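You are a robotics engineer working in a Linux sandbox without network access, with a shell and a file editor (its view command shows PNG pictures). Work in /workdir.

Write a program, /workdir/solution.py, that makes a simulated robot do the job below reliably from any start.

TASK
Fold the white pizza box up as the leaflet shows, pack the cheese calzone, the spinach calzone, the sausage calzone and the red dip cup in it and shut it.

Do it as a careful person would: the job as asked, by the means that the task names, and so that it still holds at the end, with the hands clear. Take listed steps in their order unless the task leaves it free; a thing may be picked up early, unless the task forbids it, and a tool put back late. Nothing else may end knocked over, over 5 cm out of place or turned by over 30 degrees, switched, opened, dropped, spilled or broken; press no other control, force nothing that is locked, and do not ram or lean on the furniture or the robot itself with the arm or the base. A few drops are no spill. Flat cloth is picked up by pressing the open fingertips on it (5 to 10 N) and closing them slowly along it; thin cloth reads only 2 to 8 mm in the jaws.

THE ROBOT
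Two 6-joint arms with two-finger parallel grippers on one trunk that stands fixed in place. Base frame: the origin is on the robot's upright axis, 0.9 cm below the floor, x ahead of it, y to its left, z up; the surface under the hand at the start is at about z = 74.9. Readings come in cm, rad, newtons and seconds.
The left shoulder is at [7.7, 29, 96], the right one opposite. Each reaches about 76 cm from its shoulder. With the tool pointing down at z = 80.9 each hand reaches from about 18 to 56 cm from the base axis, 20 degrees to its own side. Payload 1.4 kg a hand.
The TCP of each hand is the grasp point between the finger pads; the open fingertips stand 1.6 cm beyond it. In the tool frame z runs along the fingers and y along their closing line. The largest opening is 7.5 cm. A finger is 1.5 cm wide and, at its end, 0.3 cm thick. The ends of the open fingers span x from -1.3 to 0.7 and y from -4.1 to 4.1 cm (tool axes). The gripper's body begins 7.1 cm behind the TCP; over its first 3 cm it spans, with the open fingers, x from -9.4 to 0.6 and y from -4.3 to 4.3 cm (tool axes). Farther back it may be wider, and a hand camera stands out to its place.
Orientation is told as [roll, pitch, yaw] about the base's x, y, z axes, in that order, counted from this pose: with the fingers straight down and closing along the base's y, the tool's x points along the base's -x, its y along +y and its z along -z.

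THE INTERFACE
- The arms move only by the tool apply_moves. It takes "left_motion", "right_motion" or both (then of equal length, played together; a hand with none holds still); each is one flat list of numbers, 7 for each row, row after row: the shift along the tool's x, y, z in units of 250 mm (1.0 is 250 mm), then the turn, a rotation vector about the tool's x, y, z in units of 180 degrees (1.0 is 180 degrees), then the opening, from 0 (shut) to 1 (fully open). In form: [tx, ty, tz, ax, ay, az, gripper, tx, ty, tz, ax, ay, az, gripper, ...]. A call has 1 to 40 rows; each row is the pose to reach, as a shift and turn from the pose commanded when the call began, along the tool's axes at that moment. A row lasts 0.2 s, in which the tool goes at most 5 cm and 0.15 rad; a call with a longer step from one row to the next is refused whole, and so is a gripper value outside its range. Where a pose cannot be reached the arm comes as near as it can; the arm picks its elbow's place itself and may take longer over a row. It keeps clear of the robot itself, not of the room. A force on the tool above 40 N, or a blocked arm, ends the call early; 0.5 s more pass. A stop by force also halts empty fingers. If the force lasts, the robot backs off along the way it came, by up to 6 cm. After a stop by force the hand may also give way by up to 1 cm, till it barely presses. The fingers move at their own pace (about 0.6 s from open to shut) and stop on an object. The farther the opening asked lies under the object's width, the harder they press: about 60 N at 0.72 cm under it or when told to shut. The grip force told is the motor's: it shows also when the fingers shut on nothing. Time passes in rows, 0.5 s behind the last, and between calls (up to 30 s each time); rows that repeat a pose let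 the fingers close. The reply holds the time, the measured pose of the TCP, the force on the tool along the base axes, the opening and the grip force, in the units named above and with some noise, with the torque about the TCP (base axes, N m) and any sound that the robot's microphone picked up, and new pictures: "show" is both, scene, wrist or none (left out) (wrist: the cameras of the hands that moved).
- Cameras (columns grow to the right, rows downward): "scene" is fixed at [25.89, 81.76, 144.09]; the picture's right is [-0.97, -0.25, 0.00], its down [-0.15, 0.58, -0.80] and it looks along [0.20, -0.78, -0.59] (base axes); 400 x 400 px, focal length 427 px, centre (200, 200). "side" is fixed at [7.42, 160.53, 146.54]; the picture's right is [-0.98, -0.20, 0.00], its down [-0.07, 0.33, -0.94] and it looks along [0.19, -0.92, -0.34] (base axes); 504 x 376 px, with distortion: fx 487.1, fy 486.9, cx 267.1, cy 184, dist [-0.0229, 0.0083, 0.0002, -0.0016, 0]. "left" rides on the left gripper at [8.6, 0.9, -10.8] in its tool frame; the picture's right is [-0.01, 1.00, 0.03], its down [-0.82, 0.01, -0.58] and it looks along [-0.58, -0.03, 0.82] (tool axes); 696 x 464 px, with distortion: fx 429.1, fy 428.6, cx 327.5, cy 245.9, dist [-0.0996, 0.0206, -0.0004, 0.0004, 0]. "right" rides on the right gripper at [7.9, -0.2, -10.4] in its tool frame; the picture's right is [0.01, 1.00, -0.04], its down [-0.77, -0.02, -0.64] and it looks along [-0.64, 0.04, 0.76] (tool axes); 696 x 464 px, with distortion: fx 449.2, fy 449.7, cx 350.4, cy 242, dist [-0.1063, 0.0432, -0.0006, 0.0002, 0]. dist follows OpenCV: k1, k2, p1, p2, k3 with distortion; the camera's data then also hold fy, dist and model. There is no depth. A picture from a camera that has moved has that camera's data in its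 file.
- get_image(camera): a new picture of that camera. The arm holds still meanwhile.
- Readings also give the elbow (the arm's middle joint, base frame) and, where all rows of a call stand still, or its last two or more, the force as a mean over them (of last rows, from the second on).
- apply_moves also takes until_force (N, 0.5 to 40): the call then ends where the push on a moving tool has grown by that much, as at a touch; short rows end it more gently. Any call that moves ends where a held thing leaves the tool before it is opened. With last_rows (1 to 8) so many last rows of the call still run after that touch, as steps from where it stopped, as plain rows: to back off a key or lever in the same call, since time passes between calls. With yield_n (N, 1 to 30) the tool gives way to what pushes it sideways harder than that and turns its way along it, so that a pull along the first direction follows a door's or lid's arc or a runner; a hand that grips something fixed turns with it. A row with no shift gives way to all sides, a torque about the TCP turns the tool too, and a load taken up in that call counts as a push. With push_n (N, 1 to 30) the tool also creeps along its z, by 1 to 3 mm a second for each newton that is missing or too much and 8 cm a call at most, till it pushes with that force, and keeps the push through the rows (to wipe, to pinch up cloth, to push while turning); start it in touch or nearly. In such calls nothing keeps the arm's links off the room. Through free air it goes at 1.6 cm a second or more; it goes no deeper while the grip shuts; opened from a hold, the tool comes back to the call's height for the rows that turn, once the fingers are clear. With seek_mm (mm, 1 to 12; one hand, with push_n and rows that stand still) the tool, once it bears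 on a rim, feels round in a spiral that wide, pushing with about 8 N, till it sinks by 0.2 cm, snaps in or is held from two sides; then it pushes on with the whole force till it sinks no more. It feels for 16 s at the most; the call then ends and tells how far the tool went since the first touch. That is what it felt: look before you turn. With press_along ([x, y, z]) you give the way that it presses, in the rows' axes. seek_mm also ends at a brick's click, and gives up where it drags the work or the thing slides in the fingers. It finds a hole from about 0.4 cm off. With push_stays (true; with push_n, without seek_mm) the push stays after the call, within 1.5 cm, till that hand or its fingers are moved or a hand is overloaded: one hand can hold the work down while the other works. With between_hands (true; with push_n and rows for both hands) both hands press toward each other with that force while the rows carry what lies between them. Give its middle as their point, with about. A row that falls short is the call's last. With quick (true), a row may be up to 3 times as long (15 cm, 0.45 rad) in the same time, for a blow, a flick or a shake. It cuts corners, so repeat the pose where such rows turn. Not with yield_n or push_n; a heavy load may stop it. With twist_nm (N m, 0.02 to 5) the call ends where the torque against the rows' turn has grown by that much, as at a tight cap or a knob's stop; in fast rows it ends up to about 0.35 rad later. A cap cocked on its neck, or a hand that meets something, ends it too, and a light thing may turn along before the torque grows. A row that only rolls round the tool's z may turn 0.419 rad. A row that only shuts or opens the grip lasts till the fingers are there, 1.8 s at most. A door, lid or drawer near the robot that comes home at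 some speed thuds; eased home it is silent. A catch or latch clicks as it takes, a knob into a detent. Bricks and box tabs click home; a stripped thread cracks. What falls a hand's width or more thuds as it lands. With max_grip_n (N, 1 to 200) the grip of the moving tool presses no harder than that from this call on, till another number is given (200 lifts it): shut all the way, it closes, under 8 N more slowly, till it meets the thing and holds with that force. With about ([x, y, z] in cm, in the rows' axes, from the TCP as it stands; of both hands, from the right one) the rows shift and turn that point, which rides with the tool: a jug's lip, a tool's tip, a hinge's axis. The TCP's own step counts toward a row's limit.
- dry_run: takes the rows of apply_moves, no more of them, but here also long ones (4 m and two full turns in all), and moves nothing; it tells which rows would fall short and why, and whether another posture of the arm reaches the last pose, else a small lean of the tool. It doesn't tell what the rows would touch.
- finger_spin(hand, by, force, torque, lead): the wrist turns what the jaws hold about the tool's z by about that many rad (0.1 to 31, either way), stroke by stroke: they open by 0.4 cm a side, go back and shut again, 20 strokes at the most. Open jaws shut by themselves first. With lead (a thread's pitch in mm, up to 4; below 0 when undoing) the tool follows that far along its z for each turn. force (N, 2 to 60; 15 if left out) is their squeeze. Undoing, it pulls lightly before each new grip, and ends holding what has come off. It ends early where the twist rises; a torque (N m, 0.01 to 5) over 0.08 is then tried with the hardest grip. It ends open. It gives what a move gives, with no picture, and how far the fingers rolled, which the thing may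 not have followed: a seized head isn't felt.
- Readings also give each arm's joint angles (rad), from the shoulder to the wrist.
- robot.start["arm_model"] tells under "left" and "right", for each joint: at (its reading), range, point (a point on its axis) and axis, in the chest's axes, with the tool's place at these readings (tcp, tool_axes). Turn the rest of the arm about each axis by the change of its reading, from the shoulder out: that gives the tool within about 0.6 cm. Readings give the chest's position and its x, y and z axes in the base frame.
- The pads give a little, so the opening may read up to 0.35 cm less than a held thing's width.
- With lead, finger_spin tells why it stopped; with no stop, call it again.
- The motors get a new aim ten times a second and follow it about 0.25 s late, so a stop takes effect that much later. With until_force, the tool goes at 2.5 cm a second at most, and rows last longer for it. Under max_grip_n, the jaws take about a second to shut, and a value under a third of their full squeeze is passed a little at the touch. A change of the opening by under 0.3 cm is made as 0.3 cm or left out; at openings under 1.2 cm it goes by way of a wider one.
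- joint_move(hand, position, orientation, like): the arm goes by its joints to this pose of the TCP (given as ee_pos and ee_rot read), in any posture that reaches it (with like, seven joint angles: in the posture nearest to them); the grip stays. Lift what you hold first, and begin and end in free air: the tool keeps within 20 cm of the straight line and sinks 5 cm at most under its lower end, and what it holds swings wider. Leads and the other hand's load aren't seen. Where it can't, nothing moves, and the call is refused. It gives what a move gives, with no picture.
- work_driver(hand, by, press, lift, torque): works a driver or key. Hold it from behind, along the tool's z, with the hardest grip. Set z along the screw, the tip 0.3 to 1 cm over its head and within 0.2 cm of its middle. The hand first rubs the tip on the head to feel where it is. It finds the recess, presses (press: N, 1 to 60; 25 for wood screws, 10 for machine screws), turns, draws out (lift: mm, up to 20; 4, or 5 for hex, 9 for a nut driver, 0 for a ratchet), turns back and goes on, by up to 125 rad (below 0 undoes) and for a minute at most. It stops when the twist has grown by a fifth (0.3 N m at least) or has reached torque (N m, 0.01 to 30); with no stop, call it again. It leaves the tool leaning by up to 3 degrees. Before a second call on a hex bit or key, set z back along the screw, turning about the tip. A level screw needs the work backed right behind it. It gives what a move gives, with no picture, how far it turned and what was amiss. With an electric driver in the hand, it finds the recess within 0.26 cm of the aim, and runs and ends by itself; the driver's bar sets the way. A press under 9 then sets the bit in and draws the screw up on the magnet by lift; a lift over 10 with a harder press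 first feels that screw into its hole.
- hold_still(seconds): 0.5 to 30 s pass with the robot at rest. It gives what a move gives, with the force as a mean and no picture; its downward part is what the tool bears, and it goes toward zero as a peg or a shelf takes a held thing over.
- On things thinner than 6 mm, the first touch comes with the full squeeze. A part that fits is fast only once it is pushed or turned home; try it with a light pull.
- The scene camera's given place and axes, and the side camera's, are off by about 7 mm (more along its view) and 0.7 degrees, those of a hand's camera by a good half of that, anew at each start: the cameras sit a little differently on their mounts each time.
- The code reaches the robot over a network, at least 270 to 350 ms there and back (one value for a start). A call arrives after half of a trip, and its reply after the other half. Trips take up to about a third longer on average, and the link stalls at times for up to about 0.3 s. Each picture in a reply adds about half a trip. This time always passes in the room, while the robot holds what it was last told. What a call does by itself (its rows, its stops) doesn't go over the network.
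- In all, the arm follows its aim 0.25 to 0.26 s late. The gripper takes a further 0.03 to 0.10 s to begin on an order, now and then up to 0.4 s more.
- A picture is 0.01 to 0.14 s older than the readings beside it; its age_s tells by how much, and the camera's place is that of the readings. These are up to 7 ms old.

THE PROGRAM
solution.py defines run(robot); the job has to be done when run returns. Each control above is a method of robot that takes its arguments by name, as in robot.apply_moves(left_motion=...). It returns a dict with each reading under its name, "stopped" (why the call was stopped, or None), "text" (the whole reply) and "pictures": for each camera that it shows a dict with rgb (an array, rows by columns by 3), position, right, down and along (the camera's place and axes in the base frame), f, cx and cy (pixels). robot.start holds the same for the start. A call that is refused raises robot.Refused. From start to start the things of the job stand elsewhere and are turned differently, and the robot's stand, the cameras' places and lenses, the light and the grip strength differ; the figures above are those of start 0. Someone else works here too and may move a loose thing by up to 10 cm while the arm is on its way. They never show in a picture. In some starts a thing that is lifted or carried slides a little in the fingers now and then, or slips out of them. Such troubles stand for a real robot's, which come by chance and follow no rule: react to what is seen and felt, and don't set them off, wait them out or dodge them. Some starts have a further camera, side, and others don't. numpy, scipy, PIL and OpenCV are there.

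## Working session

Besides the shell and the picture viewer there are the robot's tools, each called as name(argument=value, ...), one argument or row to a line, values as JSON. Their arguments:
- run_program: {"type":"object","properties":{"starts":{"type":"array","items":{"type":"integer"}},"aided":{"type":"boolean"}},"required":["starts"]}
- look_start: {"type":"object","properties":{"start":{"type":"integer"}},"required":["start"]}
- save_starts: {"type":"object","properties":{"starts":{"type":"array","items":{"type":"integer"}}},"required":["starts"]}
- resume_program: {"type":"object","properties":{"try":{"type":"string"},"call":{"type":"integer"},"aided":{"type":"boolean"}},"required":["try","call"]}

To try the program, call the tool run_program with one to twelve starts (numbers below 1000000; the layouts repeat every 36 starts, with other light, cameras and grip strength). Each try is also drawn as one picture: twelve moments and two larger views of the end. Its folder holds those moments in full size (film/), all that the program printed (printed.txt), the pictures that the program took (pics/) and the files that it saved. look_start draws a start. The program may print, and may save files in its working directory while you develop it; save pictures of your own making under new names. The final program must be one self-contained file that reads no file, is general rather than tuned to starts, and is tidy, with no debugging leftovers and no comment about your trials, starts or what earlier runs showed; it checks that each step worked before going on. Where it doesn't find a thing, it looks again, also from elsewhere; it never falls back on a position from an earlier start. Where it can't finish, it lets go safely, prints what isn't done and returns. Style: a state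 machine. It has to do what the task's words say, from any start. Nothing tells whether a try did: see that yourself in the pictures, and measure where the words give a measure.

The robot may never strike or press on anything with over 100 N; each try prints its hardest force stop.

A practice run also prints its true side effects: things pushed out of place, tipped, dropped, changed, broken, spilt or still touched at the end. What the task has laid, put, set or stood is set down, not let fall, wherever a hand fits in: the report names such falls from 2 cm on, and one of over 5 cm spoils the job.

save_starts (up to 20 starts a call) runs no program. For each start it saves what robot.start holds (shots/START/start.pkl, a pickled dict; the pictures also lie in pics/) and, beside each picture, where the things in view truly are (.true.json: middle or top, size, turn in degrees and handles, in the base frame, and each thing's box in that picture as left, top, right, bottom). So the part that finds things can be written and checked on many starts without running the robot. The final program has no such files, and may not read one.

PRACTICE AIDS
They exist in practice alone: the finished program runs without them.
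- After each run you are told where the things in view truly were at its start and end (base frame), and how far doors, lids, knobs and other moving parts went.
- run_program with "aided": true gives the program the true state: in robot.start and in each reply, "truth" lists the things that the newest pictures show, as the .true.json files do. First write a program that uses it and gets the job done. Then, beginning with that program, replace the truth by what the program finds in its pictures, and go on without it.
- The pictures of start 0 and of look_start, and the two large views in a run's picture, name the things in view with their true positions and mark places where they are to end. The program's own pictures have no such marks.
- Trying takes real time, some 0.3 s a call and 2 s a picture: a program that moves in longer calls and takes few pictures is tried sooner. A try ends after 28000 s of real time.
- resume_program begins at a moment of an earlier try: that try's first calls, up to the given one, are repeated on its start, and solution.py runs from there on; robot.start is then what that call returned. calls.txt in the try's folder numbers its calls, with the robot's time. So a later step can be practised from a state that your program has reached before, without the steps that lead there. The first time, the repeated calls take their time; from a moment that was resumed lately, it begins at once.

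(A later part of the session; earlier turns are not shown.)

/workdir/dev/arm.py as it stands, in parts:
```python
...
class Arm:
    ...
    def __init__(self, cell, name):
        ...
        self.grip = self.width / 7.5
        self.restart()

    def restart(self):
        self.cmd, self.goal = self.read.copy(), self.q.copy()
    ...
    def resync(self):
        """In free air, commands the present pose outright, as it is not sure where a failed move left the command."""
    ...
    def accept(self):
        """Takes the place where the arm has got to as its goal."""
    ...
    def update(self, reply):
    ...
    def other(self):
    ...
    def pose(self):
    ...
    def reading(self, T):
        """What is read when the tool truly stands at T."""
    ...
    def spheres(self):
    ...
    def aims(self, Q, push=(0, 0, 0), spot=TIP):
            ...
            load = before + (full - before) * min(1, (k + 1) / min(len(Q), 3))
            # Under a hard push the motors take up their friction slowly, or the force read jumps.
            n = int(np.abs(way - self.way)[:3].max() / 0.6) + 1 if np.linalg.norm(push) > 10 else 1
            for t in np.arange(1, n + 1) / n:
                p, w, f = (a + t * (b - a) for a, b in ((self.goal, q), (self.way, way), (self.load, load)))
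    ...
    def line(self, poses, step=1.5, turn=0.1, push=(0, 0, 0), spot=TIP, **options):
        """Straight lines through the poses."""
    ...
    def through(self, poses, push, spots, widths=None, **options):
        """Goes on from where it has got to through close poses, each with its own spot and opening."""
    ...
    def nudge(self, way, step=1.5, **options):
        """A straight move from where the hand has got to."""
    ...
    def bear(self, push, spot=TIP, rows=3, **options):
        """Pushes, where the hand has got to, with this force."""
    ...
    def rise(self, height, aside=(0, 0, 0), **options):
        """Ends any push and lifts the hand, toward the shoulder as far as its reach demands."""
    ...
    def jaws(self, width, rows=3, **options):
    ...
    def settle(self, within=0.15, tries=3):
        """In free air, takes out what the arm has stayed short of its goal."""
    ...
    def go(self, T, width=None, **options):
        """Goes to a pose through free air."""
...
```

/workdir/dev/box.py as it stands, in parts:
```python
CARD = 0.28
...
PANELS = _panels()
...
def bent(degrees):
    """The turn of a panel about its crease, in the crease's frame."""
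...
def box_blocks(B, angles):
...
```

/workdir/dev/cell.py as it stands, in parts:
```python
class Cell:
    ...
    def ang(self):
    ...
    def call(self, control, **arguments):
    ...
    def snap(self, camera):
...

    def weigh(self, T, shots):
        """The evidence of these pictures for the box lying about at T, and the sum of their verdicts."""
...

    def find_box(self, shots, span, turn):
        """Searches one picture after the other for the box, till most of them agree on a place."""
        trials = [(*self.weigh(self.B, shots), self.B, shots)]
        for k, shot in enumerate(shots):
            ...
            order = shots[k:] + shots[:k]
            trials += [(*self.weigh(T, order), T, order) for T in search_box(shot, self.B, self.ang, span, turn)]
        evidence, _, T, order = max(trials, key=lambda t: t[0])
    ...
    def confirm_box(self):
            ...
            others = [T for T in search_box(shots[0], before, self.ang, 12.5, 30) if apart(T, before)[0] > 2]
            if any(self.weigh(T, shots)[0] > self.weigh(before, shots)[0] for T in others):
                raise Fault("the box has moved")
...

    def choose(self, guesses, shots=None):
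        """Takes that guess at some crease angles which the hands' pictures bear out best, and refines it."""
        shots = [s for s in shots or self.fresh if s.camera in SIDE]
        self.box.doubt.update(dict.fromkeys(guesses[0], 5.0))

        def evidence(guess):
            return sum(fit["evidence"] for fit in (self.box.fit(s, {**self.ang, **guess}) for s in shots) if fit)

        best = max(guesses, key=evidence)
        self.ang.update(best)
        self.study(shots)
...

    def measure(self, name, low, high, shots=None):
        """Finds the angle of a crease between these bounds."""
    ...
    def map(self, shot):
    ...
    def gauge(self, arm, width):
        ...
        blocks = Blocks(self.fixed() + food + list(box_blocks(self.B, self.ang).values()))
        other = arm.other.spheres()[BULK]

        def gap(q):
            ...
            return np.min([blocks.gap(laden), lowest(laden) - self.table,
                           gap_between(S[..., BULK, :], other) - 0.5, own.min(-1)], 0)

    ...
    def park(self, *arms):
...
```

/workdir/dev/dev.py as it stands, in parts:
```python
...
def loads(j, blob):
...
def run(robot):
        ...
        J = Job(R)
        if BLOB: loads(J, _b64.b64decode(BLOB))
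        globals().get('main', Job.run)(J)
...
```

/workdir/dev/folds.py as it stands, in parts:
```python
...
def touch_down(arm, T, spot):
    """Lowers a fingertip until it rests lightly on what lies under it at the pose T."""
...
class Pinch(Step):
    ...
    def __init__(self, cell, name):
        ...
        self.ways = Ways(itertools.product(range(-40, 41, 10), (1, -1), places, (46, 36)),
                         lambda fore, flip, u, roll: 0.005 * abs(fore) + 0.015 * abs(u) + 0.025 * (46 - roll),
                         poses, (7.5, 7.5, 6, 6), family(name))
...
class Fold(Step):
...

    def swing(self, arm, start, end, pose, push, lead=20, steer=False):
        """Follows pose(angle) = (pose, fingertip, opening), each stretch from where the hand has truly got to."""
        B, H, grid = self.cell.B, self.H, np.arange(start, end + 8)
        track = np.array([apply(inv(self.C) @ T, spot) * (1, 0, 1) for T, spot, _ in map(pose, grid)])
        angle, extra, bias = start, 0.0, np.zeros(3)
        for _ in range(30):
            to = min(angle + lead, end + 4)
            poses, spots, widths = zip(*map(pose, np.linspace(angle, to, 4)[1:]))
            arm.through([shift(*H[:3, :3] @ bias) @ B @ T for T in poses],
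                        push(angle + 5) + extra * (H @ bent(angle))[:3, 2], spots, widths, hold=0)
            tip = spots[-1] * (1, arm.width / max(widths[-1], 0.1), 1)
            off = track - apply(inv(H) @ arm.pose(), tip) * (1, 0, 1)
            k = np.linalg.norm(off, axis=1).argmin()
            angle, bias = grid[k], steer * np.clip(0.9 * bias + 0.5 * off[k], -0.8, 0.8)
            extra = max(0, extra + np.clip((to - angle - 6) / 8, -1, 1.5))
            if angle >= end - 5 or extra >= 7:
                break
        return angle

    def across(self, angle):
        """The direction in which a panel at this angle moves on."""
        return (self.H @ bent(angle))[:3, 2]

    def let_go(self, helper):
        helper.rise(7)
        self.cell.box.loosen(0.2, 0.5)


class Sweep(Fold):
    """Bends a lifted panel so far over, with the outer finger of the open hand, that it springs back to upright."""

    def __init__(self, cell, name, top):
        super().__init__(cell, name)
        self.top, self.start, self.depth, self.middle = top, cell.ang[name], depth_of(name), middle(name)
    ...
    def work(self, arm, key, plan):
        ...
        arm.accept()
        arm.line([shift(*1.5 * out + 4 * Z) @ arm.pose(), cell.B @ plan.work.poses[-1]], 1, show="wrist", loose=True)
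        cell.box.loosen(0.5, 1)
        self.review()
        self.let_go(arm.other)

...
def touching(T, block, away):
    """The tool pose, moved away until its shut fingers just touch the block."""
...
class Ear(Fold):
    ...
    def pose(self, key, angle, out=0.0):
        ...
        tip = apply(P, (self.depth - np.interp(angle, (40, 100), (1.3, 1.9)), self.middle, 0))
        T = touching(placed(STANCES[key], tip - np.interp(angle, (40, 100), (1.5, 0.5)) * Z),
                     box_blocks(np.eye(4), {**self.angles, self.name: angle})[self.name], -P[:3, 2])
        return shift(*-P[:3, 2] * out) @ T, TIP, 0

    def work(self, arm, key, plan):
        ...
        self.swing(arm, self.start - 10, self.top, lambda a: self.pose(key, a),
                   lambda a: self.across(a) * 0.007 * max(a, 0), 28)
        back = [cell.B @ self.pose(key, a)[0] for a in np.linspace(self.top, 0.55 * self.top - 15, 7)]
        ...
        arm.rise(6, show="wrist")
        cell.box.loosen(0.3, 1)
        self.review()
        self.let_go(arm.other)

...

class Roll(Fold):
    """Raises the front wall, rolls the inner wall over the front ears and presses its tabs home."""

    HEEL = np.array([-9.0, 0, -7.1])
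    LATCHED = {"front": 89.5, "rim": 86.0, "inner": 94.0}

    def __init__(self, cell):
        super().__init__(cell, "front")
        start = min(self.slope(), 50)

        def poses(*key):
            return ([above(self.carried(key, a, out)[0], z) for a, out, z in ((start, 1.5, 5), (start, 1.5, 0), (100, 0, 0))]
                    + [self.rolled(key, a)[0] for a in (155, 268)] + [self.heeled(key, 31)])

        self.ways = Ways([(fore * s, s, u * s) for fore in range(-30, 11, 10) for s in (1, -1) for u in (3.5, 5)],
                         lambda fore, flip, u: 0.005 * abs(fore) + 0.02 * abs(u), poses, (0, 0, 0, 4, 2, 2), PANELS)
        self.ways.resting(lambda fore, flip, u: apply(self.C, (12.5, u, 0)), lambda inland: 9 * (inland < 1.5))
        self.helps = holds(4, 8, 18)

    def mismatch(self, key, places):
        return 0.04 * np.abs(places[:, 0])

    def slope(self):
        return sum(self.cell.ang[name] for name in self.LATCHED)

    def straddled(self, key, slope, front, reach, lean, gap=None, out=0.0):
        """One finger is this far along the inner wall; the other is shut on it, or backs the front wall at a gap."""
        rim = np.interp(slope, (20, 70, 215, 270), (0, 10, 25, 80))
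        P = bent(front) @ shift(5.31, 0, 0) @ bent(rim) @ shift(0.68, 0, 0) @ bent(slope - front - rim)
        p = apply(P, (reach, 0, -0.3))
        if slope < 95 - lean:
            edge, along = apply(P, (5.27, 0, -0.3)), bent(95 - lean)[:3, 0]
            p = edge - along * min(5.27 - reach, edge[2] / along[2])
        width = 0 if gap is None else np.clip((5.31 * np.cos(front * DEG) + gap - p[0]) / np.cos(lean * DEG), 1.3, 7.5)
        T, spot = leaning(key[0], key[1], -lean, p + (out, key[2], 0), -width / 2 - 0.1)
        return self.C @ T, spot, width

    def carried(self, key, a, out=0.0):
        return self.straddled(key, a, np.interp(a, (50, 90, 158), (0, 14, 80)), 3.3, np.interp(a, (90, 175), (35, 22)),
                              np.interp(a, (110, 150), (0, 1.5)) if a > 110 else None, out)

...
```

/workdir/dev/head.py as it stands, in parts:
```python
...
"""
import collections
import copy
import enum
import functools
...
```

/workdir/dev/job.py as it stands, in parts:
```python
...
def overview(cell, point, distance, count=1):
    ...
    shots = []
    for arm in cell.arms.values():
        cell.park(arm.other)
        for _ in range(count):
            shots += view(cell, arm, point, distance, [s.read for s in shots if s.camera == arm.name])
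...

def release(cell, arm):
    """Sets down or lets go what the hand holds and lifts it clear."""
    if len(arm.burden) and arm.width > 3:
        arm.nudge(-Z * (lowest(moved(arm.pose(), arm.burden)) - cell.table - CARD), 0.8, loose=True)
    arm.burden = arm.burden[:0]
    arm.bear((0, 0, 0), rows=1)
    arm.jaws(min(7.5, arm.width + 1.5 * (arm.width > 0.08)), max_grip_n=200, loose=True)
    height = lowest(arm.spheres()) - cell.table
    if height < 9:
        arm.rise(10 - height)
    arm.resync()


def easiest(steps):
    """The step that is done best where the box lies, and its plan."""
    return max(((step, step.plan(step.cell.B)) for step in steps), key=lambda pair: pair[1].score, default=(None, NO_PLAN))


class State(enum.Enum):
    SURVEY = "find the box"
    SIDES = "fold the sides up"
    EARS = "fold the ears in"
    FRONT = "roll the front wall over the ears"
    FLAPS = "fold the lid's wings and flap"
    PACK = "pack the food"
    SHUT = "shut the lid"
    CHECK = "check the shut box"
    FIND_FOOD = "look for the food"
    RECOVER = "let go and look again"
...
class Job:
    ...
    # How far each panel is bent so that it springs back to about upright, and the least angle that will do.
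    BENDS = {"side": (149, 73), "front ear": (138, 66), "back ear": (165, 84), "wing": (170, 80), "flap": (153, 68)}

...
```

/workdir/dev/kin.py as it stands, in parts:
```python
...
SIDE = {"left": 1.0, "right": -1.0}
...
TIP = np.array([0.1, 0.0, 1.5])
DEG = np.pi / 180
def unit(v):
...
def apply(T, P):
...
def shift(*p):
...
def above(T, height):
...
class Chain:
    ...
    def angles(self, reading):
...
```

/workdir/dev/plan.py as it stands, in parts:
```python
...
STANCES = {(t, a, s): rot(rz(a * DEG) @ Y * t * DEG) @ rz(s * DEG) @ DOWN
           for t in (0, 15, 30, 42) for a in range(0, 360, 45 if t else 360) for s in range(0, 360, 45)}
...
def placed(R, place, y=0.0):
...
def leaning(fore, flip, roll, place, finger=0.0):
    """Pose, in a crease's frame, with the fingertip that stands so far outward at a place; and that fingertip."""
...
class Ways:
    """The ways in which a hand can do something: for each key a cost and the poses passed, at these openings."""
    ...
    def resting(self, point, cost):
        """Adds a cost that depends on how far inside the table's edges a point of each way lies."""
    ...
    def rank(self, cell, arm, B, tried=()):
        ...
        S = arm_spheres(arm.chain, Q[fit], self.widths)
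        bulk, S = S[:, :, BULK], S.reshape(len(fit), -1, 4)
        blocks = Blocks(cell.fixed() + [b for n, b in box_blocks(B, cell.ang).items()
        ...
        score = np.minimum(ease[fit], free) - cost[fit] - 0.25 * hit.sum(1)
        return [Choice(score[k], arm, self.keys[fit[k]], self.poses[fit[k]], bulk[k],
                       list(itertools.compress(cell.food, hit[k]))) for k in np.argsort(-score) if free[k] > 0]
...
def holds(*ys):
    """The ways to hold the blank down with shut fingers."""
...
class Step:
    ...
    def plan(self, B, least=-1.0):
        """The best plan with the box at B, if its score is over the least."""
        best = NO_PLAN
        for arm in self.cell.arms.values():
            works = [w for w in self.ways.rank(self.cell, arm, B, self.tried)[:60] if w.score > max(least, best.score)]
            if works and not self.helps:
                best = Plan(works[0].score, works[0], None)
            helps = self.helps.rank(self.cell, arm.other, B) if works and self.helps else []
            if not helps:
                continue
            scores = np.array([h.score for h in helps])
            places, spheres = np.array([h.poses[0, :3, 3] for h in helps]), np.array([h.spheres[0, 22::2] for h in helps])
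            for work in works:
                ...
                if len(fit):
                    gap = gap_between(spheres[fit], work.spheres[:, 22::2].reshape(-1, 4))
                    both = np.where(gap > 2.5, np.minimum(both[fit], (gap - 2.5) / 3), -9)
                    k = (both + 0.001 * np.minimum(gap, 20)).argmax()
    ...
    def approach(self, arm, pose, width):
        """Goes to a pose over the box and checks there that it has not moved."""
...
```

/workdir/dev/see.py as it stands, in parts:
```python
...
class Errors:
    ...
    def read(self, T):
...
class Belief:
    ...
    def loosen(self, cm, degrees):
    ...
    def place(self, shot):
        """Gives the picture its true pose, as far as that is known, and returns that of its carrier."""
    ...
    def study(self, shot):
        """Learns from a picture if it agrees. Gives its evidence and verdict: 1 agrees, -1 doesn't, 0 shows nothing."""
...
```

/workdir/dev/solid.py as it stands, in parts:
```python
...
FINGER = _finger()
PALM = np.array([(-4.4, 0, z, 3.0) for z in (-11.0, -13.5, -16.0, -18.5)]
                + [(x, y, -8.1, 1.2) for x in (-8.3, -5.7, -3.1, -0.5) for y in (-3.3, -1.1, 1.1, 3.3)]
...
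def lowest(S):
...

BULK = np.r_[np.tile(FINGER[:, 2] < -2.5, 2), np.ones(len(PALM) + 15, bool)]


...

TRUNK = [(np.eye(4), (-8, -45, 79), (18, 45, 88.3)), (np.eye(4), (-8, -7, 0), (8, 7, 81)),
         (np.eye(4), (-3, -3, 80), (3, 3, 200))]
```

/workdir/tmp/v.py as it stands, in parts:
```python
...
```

```bash
cd /workdir && cat > tmp/e.py <<'E'
exec(open('/workdir/tools/ed.py').read())
sub('head','import collections\n','import collections\nimport contextlib\n')
sub('solid','''BULK = np.r_[np.tile(FINGER[:, 2] < -2.5, 2), np.ones(len(PALM) + 15, bool)]
''','''# Among an arm's spheres: all but the fingertips, and a thinned set that still marks its whole outline.
BULK = np.r_[HAND[:, 2] < -2.5, np.ones(15, bool)]
SPARSE = np.r_[0:2 * len(FINGER):13, 2 * len(FINGER):len(BULK)]
''')
sub('arm','''            # Under a hard push the motors take up their friction slowly, or the force read jumps.
            n = int(np.abs(way - self.way)[:3].max() / 0.6) + 1 if np.linalg.norm(push) > 10 else 1
''','''            # The motors take up their friction over several rows, or the force read jumps.
            n = int(np.abs(way - self.way)[:3].max() / (0.6 if np.linalg.norm(push) > 10 else 1.1)) + 1
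''')
sub('plan','''        bulk, S = S[:, :, BULK], S.reshape(len(fit), -1, 4)''','''        bulk, sparse, S = S[:, :, BULK], S[:, :, SPARSE], S.reshape(len(fit), -1, 4)''')
sub('plan','self.poses[fit[k]], bulk[k],','self.poses[fit[k]], sparse[k],')
sub('plan','np.array([h.spheres[0, 22::2] for h in helps])','np.array([h.spheres[0] for h in helps])')
sub('plan','''work.spheres[:, 22::2].reshape(-1, 4))
                    both = np.where(gap > 2.5, np.minimum(both[fit], (gap - 2.5) / 3), -9)''','''work.spheres.reshape(-1, 4))
                    both = np.where(gap > 4, np.minimum(both[fit], (gap - 4) / 4), -9)''')
sub('solid','(18, 45, 88.3)','(19.5, 45, 88.3)')
sub('cell','''        other = arm.other.spheres()[BULK]''','''        other = arm.other.spheres()[SPARSE]''')
sub('cell','gap_between(S[..., BULK, :], other) - 0.5','gap_between(S[..., SPARSE, :], other) - 2')
cut('cell','    def weigh(','    def find_box','''    def weigh(self, shots, T=None, angles=()):
        """The evidence of these pictures, and the sum of their verdicts, for the box lying about at T or having these angles."""
        trial = copy.deepcopy(self.box)
        trial.angles.update(angles)
        if T is not None:
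            trial.B = T
            trial.loosen(2, 3)
        return np.sum([trial.study(copy.copy(shot)) for shot in shots], 0)

''')
sub('cell','self.weigh(self.B, shots)','self.weigh(shots, self.B)')
sub('cell','self.weigh(T, order)','self.weigh(order, T)')
sub('cell','self.weigh(T, shots)[0] > self.weigh(before, shots)[0]','self.weigh(shots, T)[0] > self.weigh(shots, before)[0]')
cut('cell','    def choose(','    def measure','''    def choose(self, guesses, shots=None):
        """Takes that guess at some crease angles which the pictures bear out best, and refines it."""
        shots = shots or self.fresh
        self.box.doubt.update(dict.fromkeys(guesses[0], 5.0))
        best = max(guesses, key=lambda guess: self.weigh(shots, angles=guess)[0])
        self.ang.update(best)
        self.study(shots)
        return best

''')
cut('folds','    def swing(','class Sweep','''    def swing(self, arm, start, end, pose, push, lead=20, steer=False):
        """Follows pose(angle) = (pose, fingertip, opening), each stretch from where the hand has truly got to."""
        B, H, grid = self.cell.B, self.H, np.arange(start, end + 8)
        track = np.array([apply(inv(self.C) @ T, spot) * (1, 0, 1) for T, spot, _ in map(pose, grid)])
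        angle, extra, bias = start, 0.0, np.zeros(3)
        for _ in range(30):
            to, force = min(angle + lead, end + 4), push(angle + 5)
            poses, spots, widths = zip(*map(pose, np.linspace(angle, to, 4)[1:]))
            arm.through([shift(*H[:3, :3] @ bias) @ B @ T for T in poses], force + extra * unit(force), spots, widths, hold=0)
            tip = spots[-1] * (1, arm.width / max(widths[-1], 0.1), 1)
            off = track - apply(inv(H) @ arm.pose(), tip) * (1, 0, 1)
            k = np.linalg.norm(off, axis=1).argmin()
            angle, bias = grid[k], steer * np.clip(0.9 * bias + 0.5 * off[k], -0.8, 0.8)
            extra = max(0, extra + np.clip((to - angle - 6) / 8, -1, 1.5))
            if angle >= end - 5 or extra >= 8:
                break
        return angle

    def across(self, angle):
        """The direction in which a panel at this angle moves on."""
        return (self.H @ bent(angle))[:3, 2]

    def finish(self, arm):
        """Judges the work by the working hand's last picture and by two more, and lets the blank go."""
        cell, shots = self.cell, self.cell.fresh
        cell.park(arm)
        cell.box.loosen(0.5, 1.5)
        self.review([cell.snap("scene"), cell.snap(arm.other.name)] + shots)
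        arm.other.rise(7)
        cell.box.loosen(0.2, 0.5)


''')
sub('folds','''show="wrist", loose=True)
        cell.box.loosen(0.5, 1)
        self.review()
        self.let_go(arm.other)''','''show="wrist", loose=True)
        self.finish(arm)''')
sub('folds','''        cell.box.loosen(0.3, 1)
        self.review()
        self.let_go(arm.other)''','''        self.finish(arm)''')
sub('folds','''        T = touching(placed(STANCES[key], tip - np.interp(angle, (40, 100), (1.5, 0.5)) * Z),
                     box_blocks(np.eye(4), {**self.angles, self.name: angle})[self.name], -P[:3, 2])
        return shift(*-P[:3, 2] * out) @ T, TIP, 0''','''        away = unit(P[:3, 2] * (-1, -1, 0))
        T = touching(placed(STANCES[key], tip - np.interp(angle, (40, 100), (1.4, 0.5)) * Z),
                     box_blocks(np.eye(4), {**self.angles, self.name: angle})[self.name], away)
        return shift(*away * out) @ T, TIP, 0''')
sub('folds','0.007 * max(a, 0)','0.007 * max(a, 20)')
sub('folds','0.005 * abs(fore) + 0.015 * abs(u) + 0.025 * (46 - roll)','0.01 * abs(fore) + 0.015 * abs(u) + 0.015 * (46 - roll)')
cut('folds','class Roll(',None,'''class Roll(Fold):
    """Raises the front wall, rolls the inner wall over the front ears and presses its tabs home.

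    The hand's path is told by the inner wall's slope, the sum of the three creases' angles.
    """

    HEEL = np.array([-9.0, 0, -7.1])
    LATCHED = {"front": 89.5, "rim": 86.0, "inner": 94.0}
    STATION = (40.5, 9, 177)

    def __init__(self, cell):
        super().__init__(cell, "front")
        front, bend = cell.ang["front"], cell.ang["rim"] + cell.ang["inner"]
        self.start = front + bend
        self.fronts = (front, front + 8, np.interp(bend, (55, 80), (95, 86)))
        self.slopes = np.add(self.fronts, (bend, max(bend + 15, 35), max(bend + 15, 50)))
        self.level = max(self.slopes[-1], 178)

        def poses(*key):
            return ([above(self.carried(key, a, out)[0], z) for a, out, z in ((self.start, 1.5, 5), (self.start, 1.5, 0), (120, 0, 0))]
                    + [self.rolled(key, a)[0] for a in (180, 268)] + [self.heeled(key, 31)])

        self.ways = Ways([(fore * s, s, u * s) for fore in range(-30, 11, 10) for s in (1, -1) for u in (3.5, 5)],
                         lambda fore, flip, u: 0.005 * abs(fore) + 0.02 * abs(u), poses, (0, 0, 0, 5, 5, 2), PANELS)
        self.ways.resting(lambda fore, flip, u: apply(self.C, (12.5, u, 0)), lambda inland: 9 * (inland < 1.5))
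        self.helps = holds(1, 4)

    def mismatch(self, key, places):
        return 0.02 * np.abs(places[:, 0])

    def straddled(self, key, slope, front, reach, lean, gap=None, out=0.0):
        """One finger is this far along the inner wall; the other is shut on it, or backs the front wall at a gap."""
        rim = np.interp(slope, (20, 60, 200, 270), (0, 12, 14, 70))
        P = bent(front) @ shift(5.31, 0, 0) @ bent(rim) @ shift(0.68, 0, 0) @ bent(slope - front - rim)
        p = apply(P, (reach, 0, -0.3))
        if slope < 95 - lean:
            edge, along = apply(P, (5.27, 0, -0.3)), bent(95 - lean)[:3, 0]
            p = edge - along * min(5.27 - reach, edge[2] / along[2])
        width = 0 if gap is None else np.clip((5.31 * np.cos(front * DEG) + gap - p[0]) / np.cos(lean * DEG), 1.3, 7.5)
        T, spot = leaning(key[0], key[1], -lean, p + (out, key[2], 0), -width / 2 - 0.1)
        return self.C @ T, spot, width

    def carried(self, key, a, out=0.0):
        return self.straddled(key, a, np.interp(a, self.slopes, self.fronts), np.interp(a, (140, 178), (3.3, 4.0)),
                              np.interp(a, (90, 175), (35, 22)), np.interp(a, (110, 150), (0, 1.5)) if a > 110 else None, out)

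    def rolled(self, key, a):
        return self.straddled(key, a, 86, np.interp(a, (235, 260), (3.7, 3.3)), np.interp(a, (180, 200, 240), (30, 17, 0)), 0.1)

    def heeled(self, key, tilt):
        return self.C @ leaning(tilt * key[1], key[1], 0, (-0.34, key[2], 2.6))[0]

    def work(self, arm, key, plan):
        cell = self.cell
        self.approach(arm, plan.work.poses[0], self.carried(key, self.start)[2])
        self.get_under(arm, key)
        cell.clicks = 0
        if self.raise_wall(arm, key) and self.roll_over(arm, key):
            self.press_home(arm)
        arm.bear((0, 0, 0))
        arm.jaws(max(arm.width, 5), loose=True, max_grip_n=200)
        arm.rise(8, show="wrist")
        self.finish(arm)

    def get_under(self, arm, key):
        """Brings the fingertip under the inner wall, along the table if its edge is low."""
        cell, out = self.cell, self.H[:3, 0]
        T, spot, _ = self.carried(key, self.start)
        height, T = apply(T, spot)[2], cell.B @ T
        if height > 1:
            arm.line(shift(*1.8 * out if self.start < 110 else -1.5 * self.across(self.start)) @ T)
            arm.settle(0.3)
            arm.line(T)
            return
        T = shift(*1.5 * out - height * Z) @ T
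        arm.line(above(T, 2))
        arm.settle(0.5)
        touch_down(arm, T, spot)
        high = lowest(moved(arm.pose(), finger_spheres(arm.width))) + 0.12 - cell.table
        arm.offset = arm.offset @ shift(0, 0, 0.6 * np.clip(high, -0.7, 0.7))
        arm.nudge(-1.7 * out, 0.4, push=-5 * out - Z, spot=spot)

    def raise_wall(self, arm, key):
        """Lifts the inner wall, and with it the front wall, and lays it level; tells whether that worked."""
        def push(a):
            here, there = (apply(self.cell.B @ T, spot) for T, spot, _ in (self.carried(key, a), self.carried(key, a + 8)))
            return unit(there - here) * np.interp(a, (150, 178), (3, 7)) - self.H[:3, 0] * np.interp(a, (20, 90), (3.5, 0))

        return self.swing(arm, self.start, self.level, lambda a: self.carried(key, a), push, steer=True) > 160

    def roll_over(self, arm, key):
        """Draws the outer finger up to the front wall and rolls the inner wall down; tells whether the jaws hold both."""
        B = self.cell.B
        rows = np.linspace((self.level, self.fronts[-1], 4.0, 22, 1.5), (self.level + 4, 86, 3.7, 30, 0.1), 6)
        poses, spots, widths = zip(*(self.straddled(key, *row) for row in rows))
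        arm.through([B @ T for T in poses], -7 * Z, spots, widths)
        if self.swing(arm, self.level - 10, 258, lambda a: self.rolled(key, a),
                      lambda a: -Z * np.interp(a, (215, 250), (9, 4)), steer=True) < 235:
            return False
        arm.accept()
        arm.line([B @ self.heeled(key, key[0] * key[1])] * 3, width=1.25, loose=True)
        arm.line([B @ self.heeled(key, t) for t in np.linspace(key[0] * key[1], 29, 8)], turn=0.07, loose=True)
        arm.jaws(0, 6, loose=True, max_grip_n=6)
        return arm.width > 0.55

    def press_home(self, arm):
        """Holds the double wall between the jaws and rubs its top down with the heel of the hand."""
        along = self.H[:3, 1]
        arm.bear(-24 * Z, self.HEEL)
        for k, way in enumerate((2, -2, -2, 2, 2, -2)):
            if k == 4 and self.cell.clicks >= 2:
                break
            arm.nudge(way * along, 0.3, push=5 * way * along - 24 * Z, spot=self.HEEL, loose=True)

    def review(self, shots=None):
        cell = self.cell
        held = {"side+": 89.0, "side-": 89.0, "front ear+": 90.0, "front ear-": 90.0}
        latched = {**self.LATCHED, **held}
        guesses = [{"front": front, "rim": 0.15 * bend, "inner": 0.85 * bend}
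                   for front in (3, 20, 37, 52) for bend in (15, 35, 55, 75, 100)]
        if cell.choose([latched] + guesses * (cell.clicks < 2), shots) is latched:
            cell.ang.update(latched)
            cell.box.doubt.update(dict.fromkeys(latched, 0.0))
''')
sub('folds','''    def swing(self, arm, start, end, pose, push, lead=20, steer=False):
        """Follows pose(angle) = (pose, fingertip, opening), each stretch from where the hand has truly got to."""
        B, H, grid = self.cell.B, self.H, np.arange(start, end + 8)''','''    def swing(self, arm, start, end, pose, push, lead=20, steer=False):
        """Follows pose(angle) = (pose, fingertip, opening), each stretch from where the hand has truly got to."""
        B, H, grid = self.cell.B, self.H, np.arange(start, end + 8)''')
sub('folds','self.swing(arm, self.level - 10, 258','self.swing(arm, self.level, 258')
cut('job','def release(','def easiest','''def release(cell, arm):
    """Sets down or lets go what the hand holds and lifts it clear; each move is made as far as it will go."""
    with contextlib.suppress(Fault):
        if len(arm.burden) and arm.width > 3:
            arm.nudge(-Z * (lowest(moved(arm.pose(), arm.burden)) - cell.table - CARD), 0.8, loose=True)
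        arm.bear((0, 0, 0), rows=2)
    arm.burden = arm.burden[:0]
    with contextlib.suppress(Fault):
        arm.jaws(min(7.5, arm.width + 1.5 * (arm.width > 0.08)), max_grip_n=200, loose=True)
    away = unit((arm.pose() - arm.other.pose())[:3, 3] * (1, 1, 0))
    for aside in (0 * away, 3 * away, 3 * X, 3 * Y * SIDE[arm.name]):
        height = lowest(arm.spheres()) - cell.table
        if height < 8:
            with contextlib.suppress(Fault):
                arm.rise(10 - height, aside)


def release_both(cell):
    """Frees the hands, the upper one first, as the lower one may be holding the blank in place."""
    arms = sorted(cell.arms.values(), key=lambda arm: -arm.pose()[2, 3])
    for arm in arms:
        release(cell, arm)
    for arm in arms:
        with contextlib.suppress(cell.robot.Refused):
            arm.resync()


''')
sub('job','''        for arm in cell.arms.values():
            release(cell, arm)
        if self.stage''','''        release_both(cell)
        if self.stage''')
sub('job','''        for arm in self.cell.arms.values():
            try:
                release(self.cell, arm)
                self.cell.park(arm)
            except (Fault, self.cell.robot.Refused) as fault:
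                print(f"The {arm.name} hand could not be drawn clear: {fault}")''','''        try:
            release_both(self.cell)
            self.cell.park(*self.cell.arms.values())
        except (Fault, self.cell.robot.Refused) as fault:
            print(f"The hands could not be drawn clear: {fault}")''')
sub('job','"side": (149, 73)','"side": (152, 68)')
sub('arm','''        self.restart()
        self.cell.call("joint_move", hand=self.name, position=self.cmd[:3, 3].tolist(),
                       orientation=rpy_of(self.cmd).tolist(), like=self.chain.reading(self.q).tolist())''','''        T = self.read
        self.cell.call("joint_move", hand=self.name, position=T[:3, 3].tolist(), orientation=rpy_of(T).tolist(),
                       like=self.chain.reading(self.q).tolist())
        self.restart()
        self.cmd = T''')
sub('dev',"        if BLOB: loads(J, _b64.b64decode(BLOB))","        if BLOB and robot.start['clock'] > 0: loads(J, _b64.b64decode(BLOB[min(BLOB, key=lambda t: abs(t - robot.start['clock']))]))")
E
python3 tmp/e.py; cat > blob <<'E'
#!/usr/bin/env python3
"""./blob RUN N [RUN N ...]: states saved at or before call N"""
import sys,glob,base64,pickle
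B={}
for r,n in zip(sys.argv[1::2],sys.argv[2::2]):
    d=glob.glob(f'/workdir/runs/{r}*')[0]; e=[e for e in pickle.load(open(d+'/log.pkl','rb')) if 'state' in e and e['n']<=int(n)][-1]
    B[float(e['out']['clock'])]=base64.b64encode(e['state']).decode(); print(d,e['n'],e['out']['clock'])
open('/workdir/dev/blob.py','w').write(f"BLOB = {B!r}\n")
E
./mk && python3 tools/mock.py 18 | cut -c1-150 | tail -42; ./blob 072_start18 235 072_start22 285; grep -n "^23[4-6] " runs/072_start18/calls.txt
```

```text
[19] SURVEY [39.9 17.2 74.6] 179 ([39.9, 17.2, 74.6], 179.0) inland 17.1 ca[41. 53.] ca[53. 49.] ca[ 35. -43.] cu[ 29. -30.] [0. 0. 0.] [0. 0. 0.]
[31] 19 Pinch s- l(0,-1,3,46)  v0.91 ^0 s-=0(19) | 39.9 17.2 179
[52] 31 Sweep s- l(-20,-1,0,-3,-5) r(6,4,15,45,315) v0.61 sw155/7 ^0 s-=0(85) | 39.9 17.2 179
[59] 52 Move s- l(-10,1,0,1)  v0.95 ^0 s-=0(85) | 40.5 15.0 177
[70] 59 Pinch s+ l(0,1,-6,36)  v0.65 ^0 s+=0(19) | 40.5 15.0 177
[76] 70 Move s- l(0,-1,3,1)  v0.85 ^0 s-=0(85) | 43.0 15.0 177
[97] 76 Sweep s+ l(20,1,0,-10,-10) r(0,8,30,90,225) v0.53 sw156/7 ^0 s+=0(85) | 43.0 15.0 177
[109] 97 Pinch inner l(0,1,2.5,46)  v0.96 ^0 inner=0(19) rim=-0(0) | 43.0 15.0 177
[127] 109 Ear fe+ l(0,0,270) r(-6,26,0,0,225) v0.94 sw142/6 ^0 fe+=-0(76) s+=0(85) | 43.0 15.0 177
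[145] 127 Ear be+ l(0,0,90) r(-6,26,30,90,180) v0.88 sw168/7 ^0 be+=0(93) s+=0(85) | 43.0 15.0 177
[162] 145 Ear fe- l(15,0,225) r(0,26,0,0,180) v0.87 sw142/6 ^0 fe-=-0(76) s-=0(85) | 43.0 15.0 177
[169] 162 Move s+ l(0,-1,0,1)  v1.00 ^0 s+=0(85) | 40.5 15.0 177
[187] 169 Ear be- r(42,90,270) l(0,0,30,315,225) v0.76 sw169/7 ^0 be-=0(93) s-=0(85) | 40.5 15.0 177
[226] 187 Roll front l(0,1,5) r(0,4,30,90,270) v0.40 sw175/8 sw257/4 ^0 front=-0(90) rim=-0(86) inner=0(94) s+=0(89) s-=0(89) fe+=-0(90) fe-=-0(90) | 
[237] 226 Pinch w- r(10,-1,0,46)  v0.90 ^0 w-=0(19) | 40.5 15.0 177
[259] 237 Sweep w- r(40,-1,0,-10,-10) l(6,22,30,270,45) v0.56 sw175/8 ^0 w-=0(97) | 40.5 15.0 177
[265] 259 Move front l(0,1,0,1)  v1.00 ^0 front=-0(90) | 43.0 15.0 177
[277] 265 Pinch w+ r(-10,1,0,36)  v0.75 ^0 w+=0(19) | 43.0 15.0 177
[298] 277 Sweep w+ l(30,-1,0,-10,-10) r(6,34,42,90,180) v0.47 sw174/8 ^0 w+=0(97) | 43.0 15.0 177
[309] 298 Pinch flap r(0,-1,-4,46)  v0.87 ^0 flap=0(19) | 43.0 15.0 177
[330] 309 Sweep flap r(0,-1,0,-20,-20) l(0,18,30,0,225) v0.76 sw157/7 ^0 flap=0(85) | 43.0 15.0 177
[343] 330 Carry cup [ 29. -30.] r(120,0,-15,0,0,35) v0.79 to [5.1 5.5]150 w4.7 d[ 0.  -0.  -0.1] seen [5.1 5.5] 1.0
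[356] 343 Carry calzone [41. 53.] l(0,0,0,0,0,2) v0.85 to [ 5.1 -3.1]90 w4.7 d[-0.1  0.  -0.1] seen [ 5.1 -3.1] 1.0
[368] 356 Carry calzone [53. 49.] l(0,0,-20,0,0,1) v0.71 to [-3.1 -5. ]180 w4.7 d[-0.1  0.  -0.1] seen [-3.1 -5. ] 1.0
[381] 368 Carry calzone [ 35. -43.] r(180,-24,-35,0,0,1) v0.57 to [-5.1  3.3]90 w4.7 d[ 0.1 -0.  -0.1] seen [-5.1  3.3] 1.0
[394] 381 LiftLid back r(1,29,1,-20,0) l(0,1) v0.90 ^0 back=-0(19) lid=0(0) flap=0(85) w+=0(97) w-=0(97) be+=0(93) be-=0(93) | 43.0 15.0 177
[414] 394 ShutLid back r(30,-1,0,11.5) l(0,1) v0.83 ^0 back=-0(88) lid=0(90) flap=0(85) w+=0(97) w-=0(97) be+=0(93) be-=0(93) | 43.0 15.0 177
[419] CHECK [43.  15.  74.6] 177 ([39.9, 17.2, 74.6], 179.0) inland 20.1 cu[38. 10.] ca[38. 18.] ca[46. 20.] ca[48. 11.]
[419] END CHECK faults 0 cpu 30
/workdir/runs/072_start18 235 636.0
/workdir/runs/072_start22 285 754.4
234:234 632.4 s apply_moves
235:235 636.0 s apply_moves
236:236 647.0 s apply_moves
```

```bash
cd /workdir && echo "MAXFAULT = 3" > dev/x3.py && ./mk blob x3
```

```text
(no output)
```

resume_program(
  try="072_start22",
  call=285,
  aided=true,
)

```text
start 22: the program ran to its end; ended at 1293 s after 242 calls; force stops 0; side effects: none; picture: runs/073_start22/film.png
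truly, at the start (base frame, cm): white pizza box middle [41.6, 22.0, 73.5], turned -177.0 degrees; cheese calzone middle [31.1, -35.8, 74.4], turned 66.0 degrees; white pizza box inside top [41.6, 21.9, 73.7], turned -177.0 degrees; spinach calzone middle [27.0, 52.6, 74.4], turned 132.0 degrees; sausage calzone middle [55.5, 52.8, 74.4], turned 137.0 degrees; red dip cup middle [32.7, -17.6, 74.7], turned -81.0 degrees; white pizza box right front ear middle [28.2, 34.7, 73.5], turned to -0.0 degrees (shut 90.0, open 0.0); white pizza box right lid wing middle [31.0, -5.0, 73.5], turned to 0.0 degrees (shut 90.0, open 0.0); white pizza box right back ear middle [29.4, 8.2, 73.5], turned to 0.0 degrees (shut 90.0, open 0.0); white pizza box right side middle [28.8, 21.5, 73.5], turned to 0.0 degrees (shut 90.0, open 0.0); white pizza box front wall middle [41.0, 35.4, 73.5], turned to -0.0 degrees (shut 90.0, open 0.0); white pizza box wall top middle [40.8, 38.3, 73.5], turned to -0.0 degrees (shut 90.0, open 0.0); white pizza box inner wall middle [40.7, 41.3, 73.5], turned to 0.0 degrees (shut 90.0, open 0.0); white pizza box lid middle [42.8, -4.1, 73.5], turned to 0.0 degrees (shut 90.0, open 0.0); white pizza box back wall middle [42.2, 8.7, 73.5], turned to -0.0 degrees (shut 90.0, open 0.0); white pizza box lid flap middle [43.3, -16.4, 73.5], turned to 0.0 degrees (shut 90.0, open 0.0)
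truly, at the end (base frame, cm): white pizza box middle [38.6, 13.7, 73.5], turned -174.0 degrees; cheese calzone middle [31.1, -35.8, 74.4], turned 66.0 degrees; white pizza box inside top [38.6, 13.5, 73.7], turned -174.0 degrees; spinach calzone middle [27.0, 52.6, 74.4], turned 132.0 degrees; sausage calzone middle [55.5, 52.8, 74.4], turned 137.0 degrees; red dip cup middle [38.6, -39.5, 74.7], turned -140.0 degrees; white pizza box inner wall middle [37.3, 26.8, 80.9], turned to 47.6 degrees (shut 90.0, open 0.0); white pizza box wall top middle [37.3, 27.5, 78.1], turned to 6.4 degrees (shut 90.0, open 0.0); white pizza box right front ear middle [29.4, 23.9, 76.9], turned to 76.1 degrees (shut 90.0, open 0.0); white pizza box front wall middle [37.4, 25.8, 75.7], turned to 54.7 degrees (shut 90.0, open 0.0); white pizza box left front ear middle [45.5, 25.4, 76.8], turned to 77.8 degrees (shut 90.0, open 0.0); white pizza box lid flap middle [42.4, -24.6, 73.5], turned to 0.0 degrees (shut 90.0, open 0.0); white pizza box right side middle [27.7, 12.6, 76.1], turned to 73.1 degrees (shut 90.0, open 0.0); white pizza box right lid wing middle [29.5, -13.8, 73.5], turned to 0.2 degrees (shut 90.0, open 0.0); white pizza box lid middle [41.2, -12.3, 73.5], turned to 0.0 degrees (shut 90.0, open 0.0); white pizza box left side middle [49.4, 14.8, 76.1], turned to 75.8 degrees (shut 90.0, open 0.0)
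truly, parts that move: white pizza box right front ear turns from 90 (shut) to 0 (open) degrees: -0 at the start, -9.8 to 141.6 on the way, 76.1 at the end; white pizza box right lid wing turns from 90 (shut) to 0 (open) degrees: 0 at the start, 0 to 0.3 on the way, 0.2 at the end; white pizza box right back ear turns from 90 (shut) to 0 (open) degrees: 0 at the start, -9.8 to 166.8 on the way, 86 at the end; white pizza box right side turns from 90 (shut) to 0 (open) degrees: 0 at the start, 0 to 140.3 on the way, 73.1 at the end; white pizza box front wall turns from 90 (shut) to 0 (open) degrees: -0 at the start, -0.1 to 97.9 on the way, 54.7 at the end; white pizza box wall top turns from 90 (shut) to 0 (open) degrees: -0 at the start, -0 to 17.9 on the way, 6.4 at the end; white pizza box inner wall turns from 90 (shut) to 0 (open) degrees: 0 at the start, -0.1 to 82.2 on the way, 47.6 at the end; white pizza box lid turns from 90 (shut) to 0 (open) degrees: 0 at the start, 0 to 0.1 on the way, 0 at the end
Not done: roll the front wall over the ears, fold the lid's wings and flap, pack the food, shut the lid, check the shut box. Last trouble: it did not work in several tries.
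[527] END FRONT faults 0 cpu 25
```

```bash
cd /workdir && ./ln 073 "" 200
```

```text
== 073_start22
[316] 285 Roll front l(0,1,5) r(6,4,30,90,270) v0.55 sw175/8 sw187/6 ^98 front=55(52) rim=6(13) inner=38(33) s+=73(73) s-=75(78) fe+=76(75) fe-=78(74) | 37.7 15.4 177 e0.0,-0.1,-1
[340] 316 Roll front l(-10,1,3.5) r(0,4,30,90,270) v0.50 sw176/4 sw194/6 ^94 front=55(53) rim=6(9) inner=45(44) s+=73(74) s-=76(77) fe+=76(74) fe-=78(74) | 37.8 15.5 178 e-0.0,-0.0,-2
[365] 340 Roll front l(0,1,3.5) r(0,4,30,90,270) v0.43 sw176/4 sw194/6 ^94 front=55(54) rim=6(8) inner=46(44) s+=73(74) s-=76(78) fe+=76(75) fe-=78(76) | 37.9 15.6 178 e0.0,-0.0,-2
[371] 365 Move s+ r(-20,1,0,1)  v0.90 ^89 s+=73(74) | 37.6 12.3 186 e-0.2,-0.1,-1
[396] 371 Roll front l(10,1,5) r(6,4,30,90,270) v0.56 sw177/4 sw192/6 ^96 front=55(55) rim=6(9) inner=46(36) s+=73(73) s-=76(76) fe+=76(76) fe-=78(75) | 37.6 12.4 186 e-0.2,-0.1,-1
[421] 396 Roll front l(10,1,5) r(0,4,30,90,270) v0.43 sw175/4 sw194/6 ^94 front=55(40) rim=6(13) inner=46(66) s+=73(73) s-=76(76) fe+=76(75) fe-=78(74) | 37.7 12.4 186 e-0.2,-0.0,-1
[445] 421 Roll front l(10,1,3.5) r(0,4,30,90,270) v0.32 sw179/3 sw191/6 ^97 front=55(54) rim=6(9) inner=46(46) s+=73(73) s-=76(77) fe+=76(75) fe-=78(74) | 37.7 12.5 186 e-0.1,-0.0,-1
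[469] 445 Roll front l(10,1,5) r(0,4,30,45,180) v0.07 sw174/3 sw193/6 ^96 front=55(52) rim=6(11) inner=46(47) s+=73(73) s-=76(82) fe+=76(74) fe-=78(77) | 38.2 12.9 186 e-0.3,0.0,-1
[494] 469 Roll front l(0,1,3.5) r(0,4,42,90,270) v-0.00 sw176/4 sw196/6 ^94 front=55(54) rim=6(6) inner=47(48) s+=73(75) s-=76(78) fe+=76(75) fe-=78(84) | 38.5 13.4 186 e-0.2,-0.0,-1
[519] 494 Roll front l(0,1,3.5) r(0,4,42,90,270) v-0.13 sw177/4 sw196/6 ^94 front=55(24) rim=6(18) inner=48(70) s+=73(74) s-=76(80) fe+=76(74) fe-=78(83) | 38.9 13.7 186 e-0.3,-0.0,-0
[527] END FRONT faults 0 cpu 25
```

```bash
cd /workdir && python3 tools/lg.py 073_start22 294 335 front rim inner side+ side- 'front ear+' 'front ear-' | sed 's/box.*  / /' | grep -v " r "; python3 tmp/v.py 073_start22 lr 2 0.8 311 315
```

```text
294 l line<nudge 5.1,-22.0,0.3 F -2,-10,1 w0.0 g42  -0 1 13 73 70 73 70 
295 l through<swing 5.1,-21.3,2.2 F -2,-9,-1 w0.0 g42  -0 9 25 73 70 73 70 
296 l through<swing 5.1,-18.8,5.2 F -3,-6,-1 w0.0 g43  12 16 36 73 70 73 70 
297 l through<swing 5.2,-16.2,7.6 F -4,-6,-0 w0.0 g42  38 15 32 73 70 73 70 
298 l through<swing 5.3,-13.1,9.0 F -3,-5,-0 w0.0 g42  62 13 29 70 69 78 78 
299 l through<swing 5.4,-10.8,8.6 F -4,-3,0 w2.78 g0  86 11 27 69 69 88 88 
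300 l through<swing 5.4,-9.1,7.1 F -4,-4,3 w5.14 g0  97 16 36 69 70 110 109 
301 l through<swing 5.5,-8.9,6.0 F -1,-4,10 w5.95 g1  98 18 46 71 71 116 116 
302 l through<swing 5.5,-9.1,5.7 F -1,-1,16 w6.3 g2  98 18 50 71 71 118 117 
303 l through<roll_over 5.6,-9.2,5.6 F 3,3,7 w4.62 g3  97 17 54 72 72 117 117 
304 l through<swing 5.6,-9.0,5.8 F -3,-1,14 w4.1 g2  98 17 55 72 72 119 119 
305 l through<swing 5.5,-9.0,5.7 F -3,-1,13 w3.96 g4  97 17 58 73 73 119 119 
306 l through<swing 5.6,-9.1,5.6 F -3,0,15 w4.08 g3  97 17 60 74 74 121 121 
307 l through<swing 5.6,-9.1,5.5 F -3,-0,15 w4.01 g4  97 16 62 74 74 121 121 
308 l through<swing 5.6,-9.2,5.5 F -3,0,17 w3.95 g5  96 16 65 75 75 121 121 
309 l through<swing 5.6,-9.2,5.4 F -3,1,18 w3.91 g6  96 16 67 76 76 122 122 
310 l bear<work 5.6,-9.0,5.6 F -3,-2,2 w3.88 g5  96 16 67 76 76 122 122 
311 l jaws<work 5.5,-9.1,5.6 F -2,-2,1 w4.98 g0  96 16 66 76 76 118 119 
312 l line<rise 5.7,-9.4,13.4 F 1,-1,-3 w4.98 g0  55 6 38 73 75 76 78 
313 l go<park 12.6,-28.1,21.8 F -0,1,-2 w7.48 g0  55 6 38 73 75 76 78 
320 l go<approach 2.5,-15.6,13.3 F 4,2,0 w0.0 g42  54 6 38 73 75 76 77 
321 l line<get_under 2.5,-16.0,8.3 F -0,1,2 w0.0 g40  54 6 38 73 75 76 77 
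322 l line<get_under 2.5,-14.3,8.3 F -3,-3,-1 w0.0 g41  55 6 38 73 75 76 78 
323 l through<swing 2.7,-12.3,8.4 F -3,-3,-1 w1.66 g0  71 7 40 70 73 82 83 
324 l through<swing 2.8,-9.8,7.4 F -3,-4,-1 w4.67 g0  89 9 46 70 73 94 93 
325 l through<swing 2.9,-9.0,5.9 F -0,-5,8 w6.01 g0  94 12 57 73 74 107 104 
326 l through<swing 2.9,-9.0,5.5 F 2,-3,15 w6.04 g2  94 13 61 73 75 108 106 
327 l through<roll_over 2.8,-9.2,5.2 F 2,2,8 w4.6 g3  94 12 65 74 75 109 106 
328 l through<swing 2.8,-9.1,5.5 F -1,-2,13 w4.06 g2  94 13 66 75 76 110 108 
329 l through<swing 2.8,-9.1,5.4 F -1,-3,16 w3.95 g3  94 15 67 76 77 112 109 
330 l through<swing 2.8,-9.1,5.2 F -2,-2,16 w4.03 g2  94 15 70 77 78 112 110 
331 l through<swing 2.8,-9.1,5.1 F -0,-1,17 w3.86 g6  94 15 74 79 79 112 110 
332 l through<swing 2.8,-9.1,5.1 F -1,-1,19 w3.84 g8  94 15 76 80 80 112 110 
333 l through<swing 2.8,-9.2,4.9 F -0,-2,21 w3.84 g9  93 15 79 81 80 112 110 
334 l bear<work 2.8,-9.1,5.0 F 0,-2,5 w3.82 g7  93 15 80 81 81 112 109 
335 l jaws<work 2.8,-9.1,5.1 F 0,-1,2 w5.0 g0  92 15 78 80 81 98 100 
```

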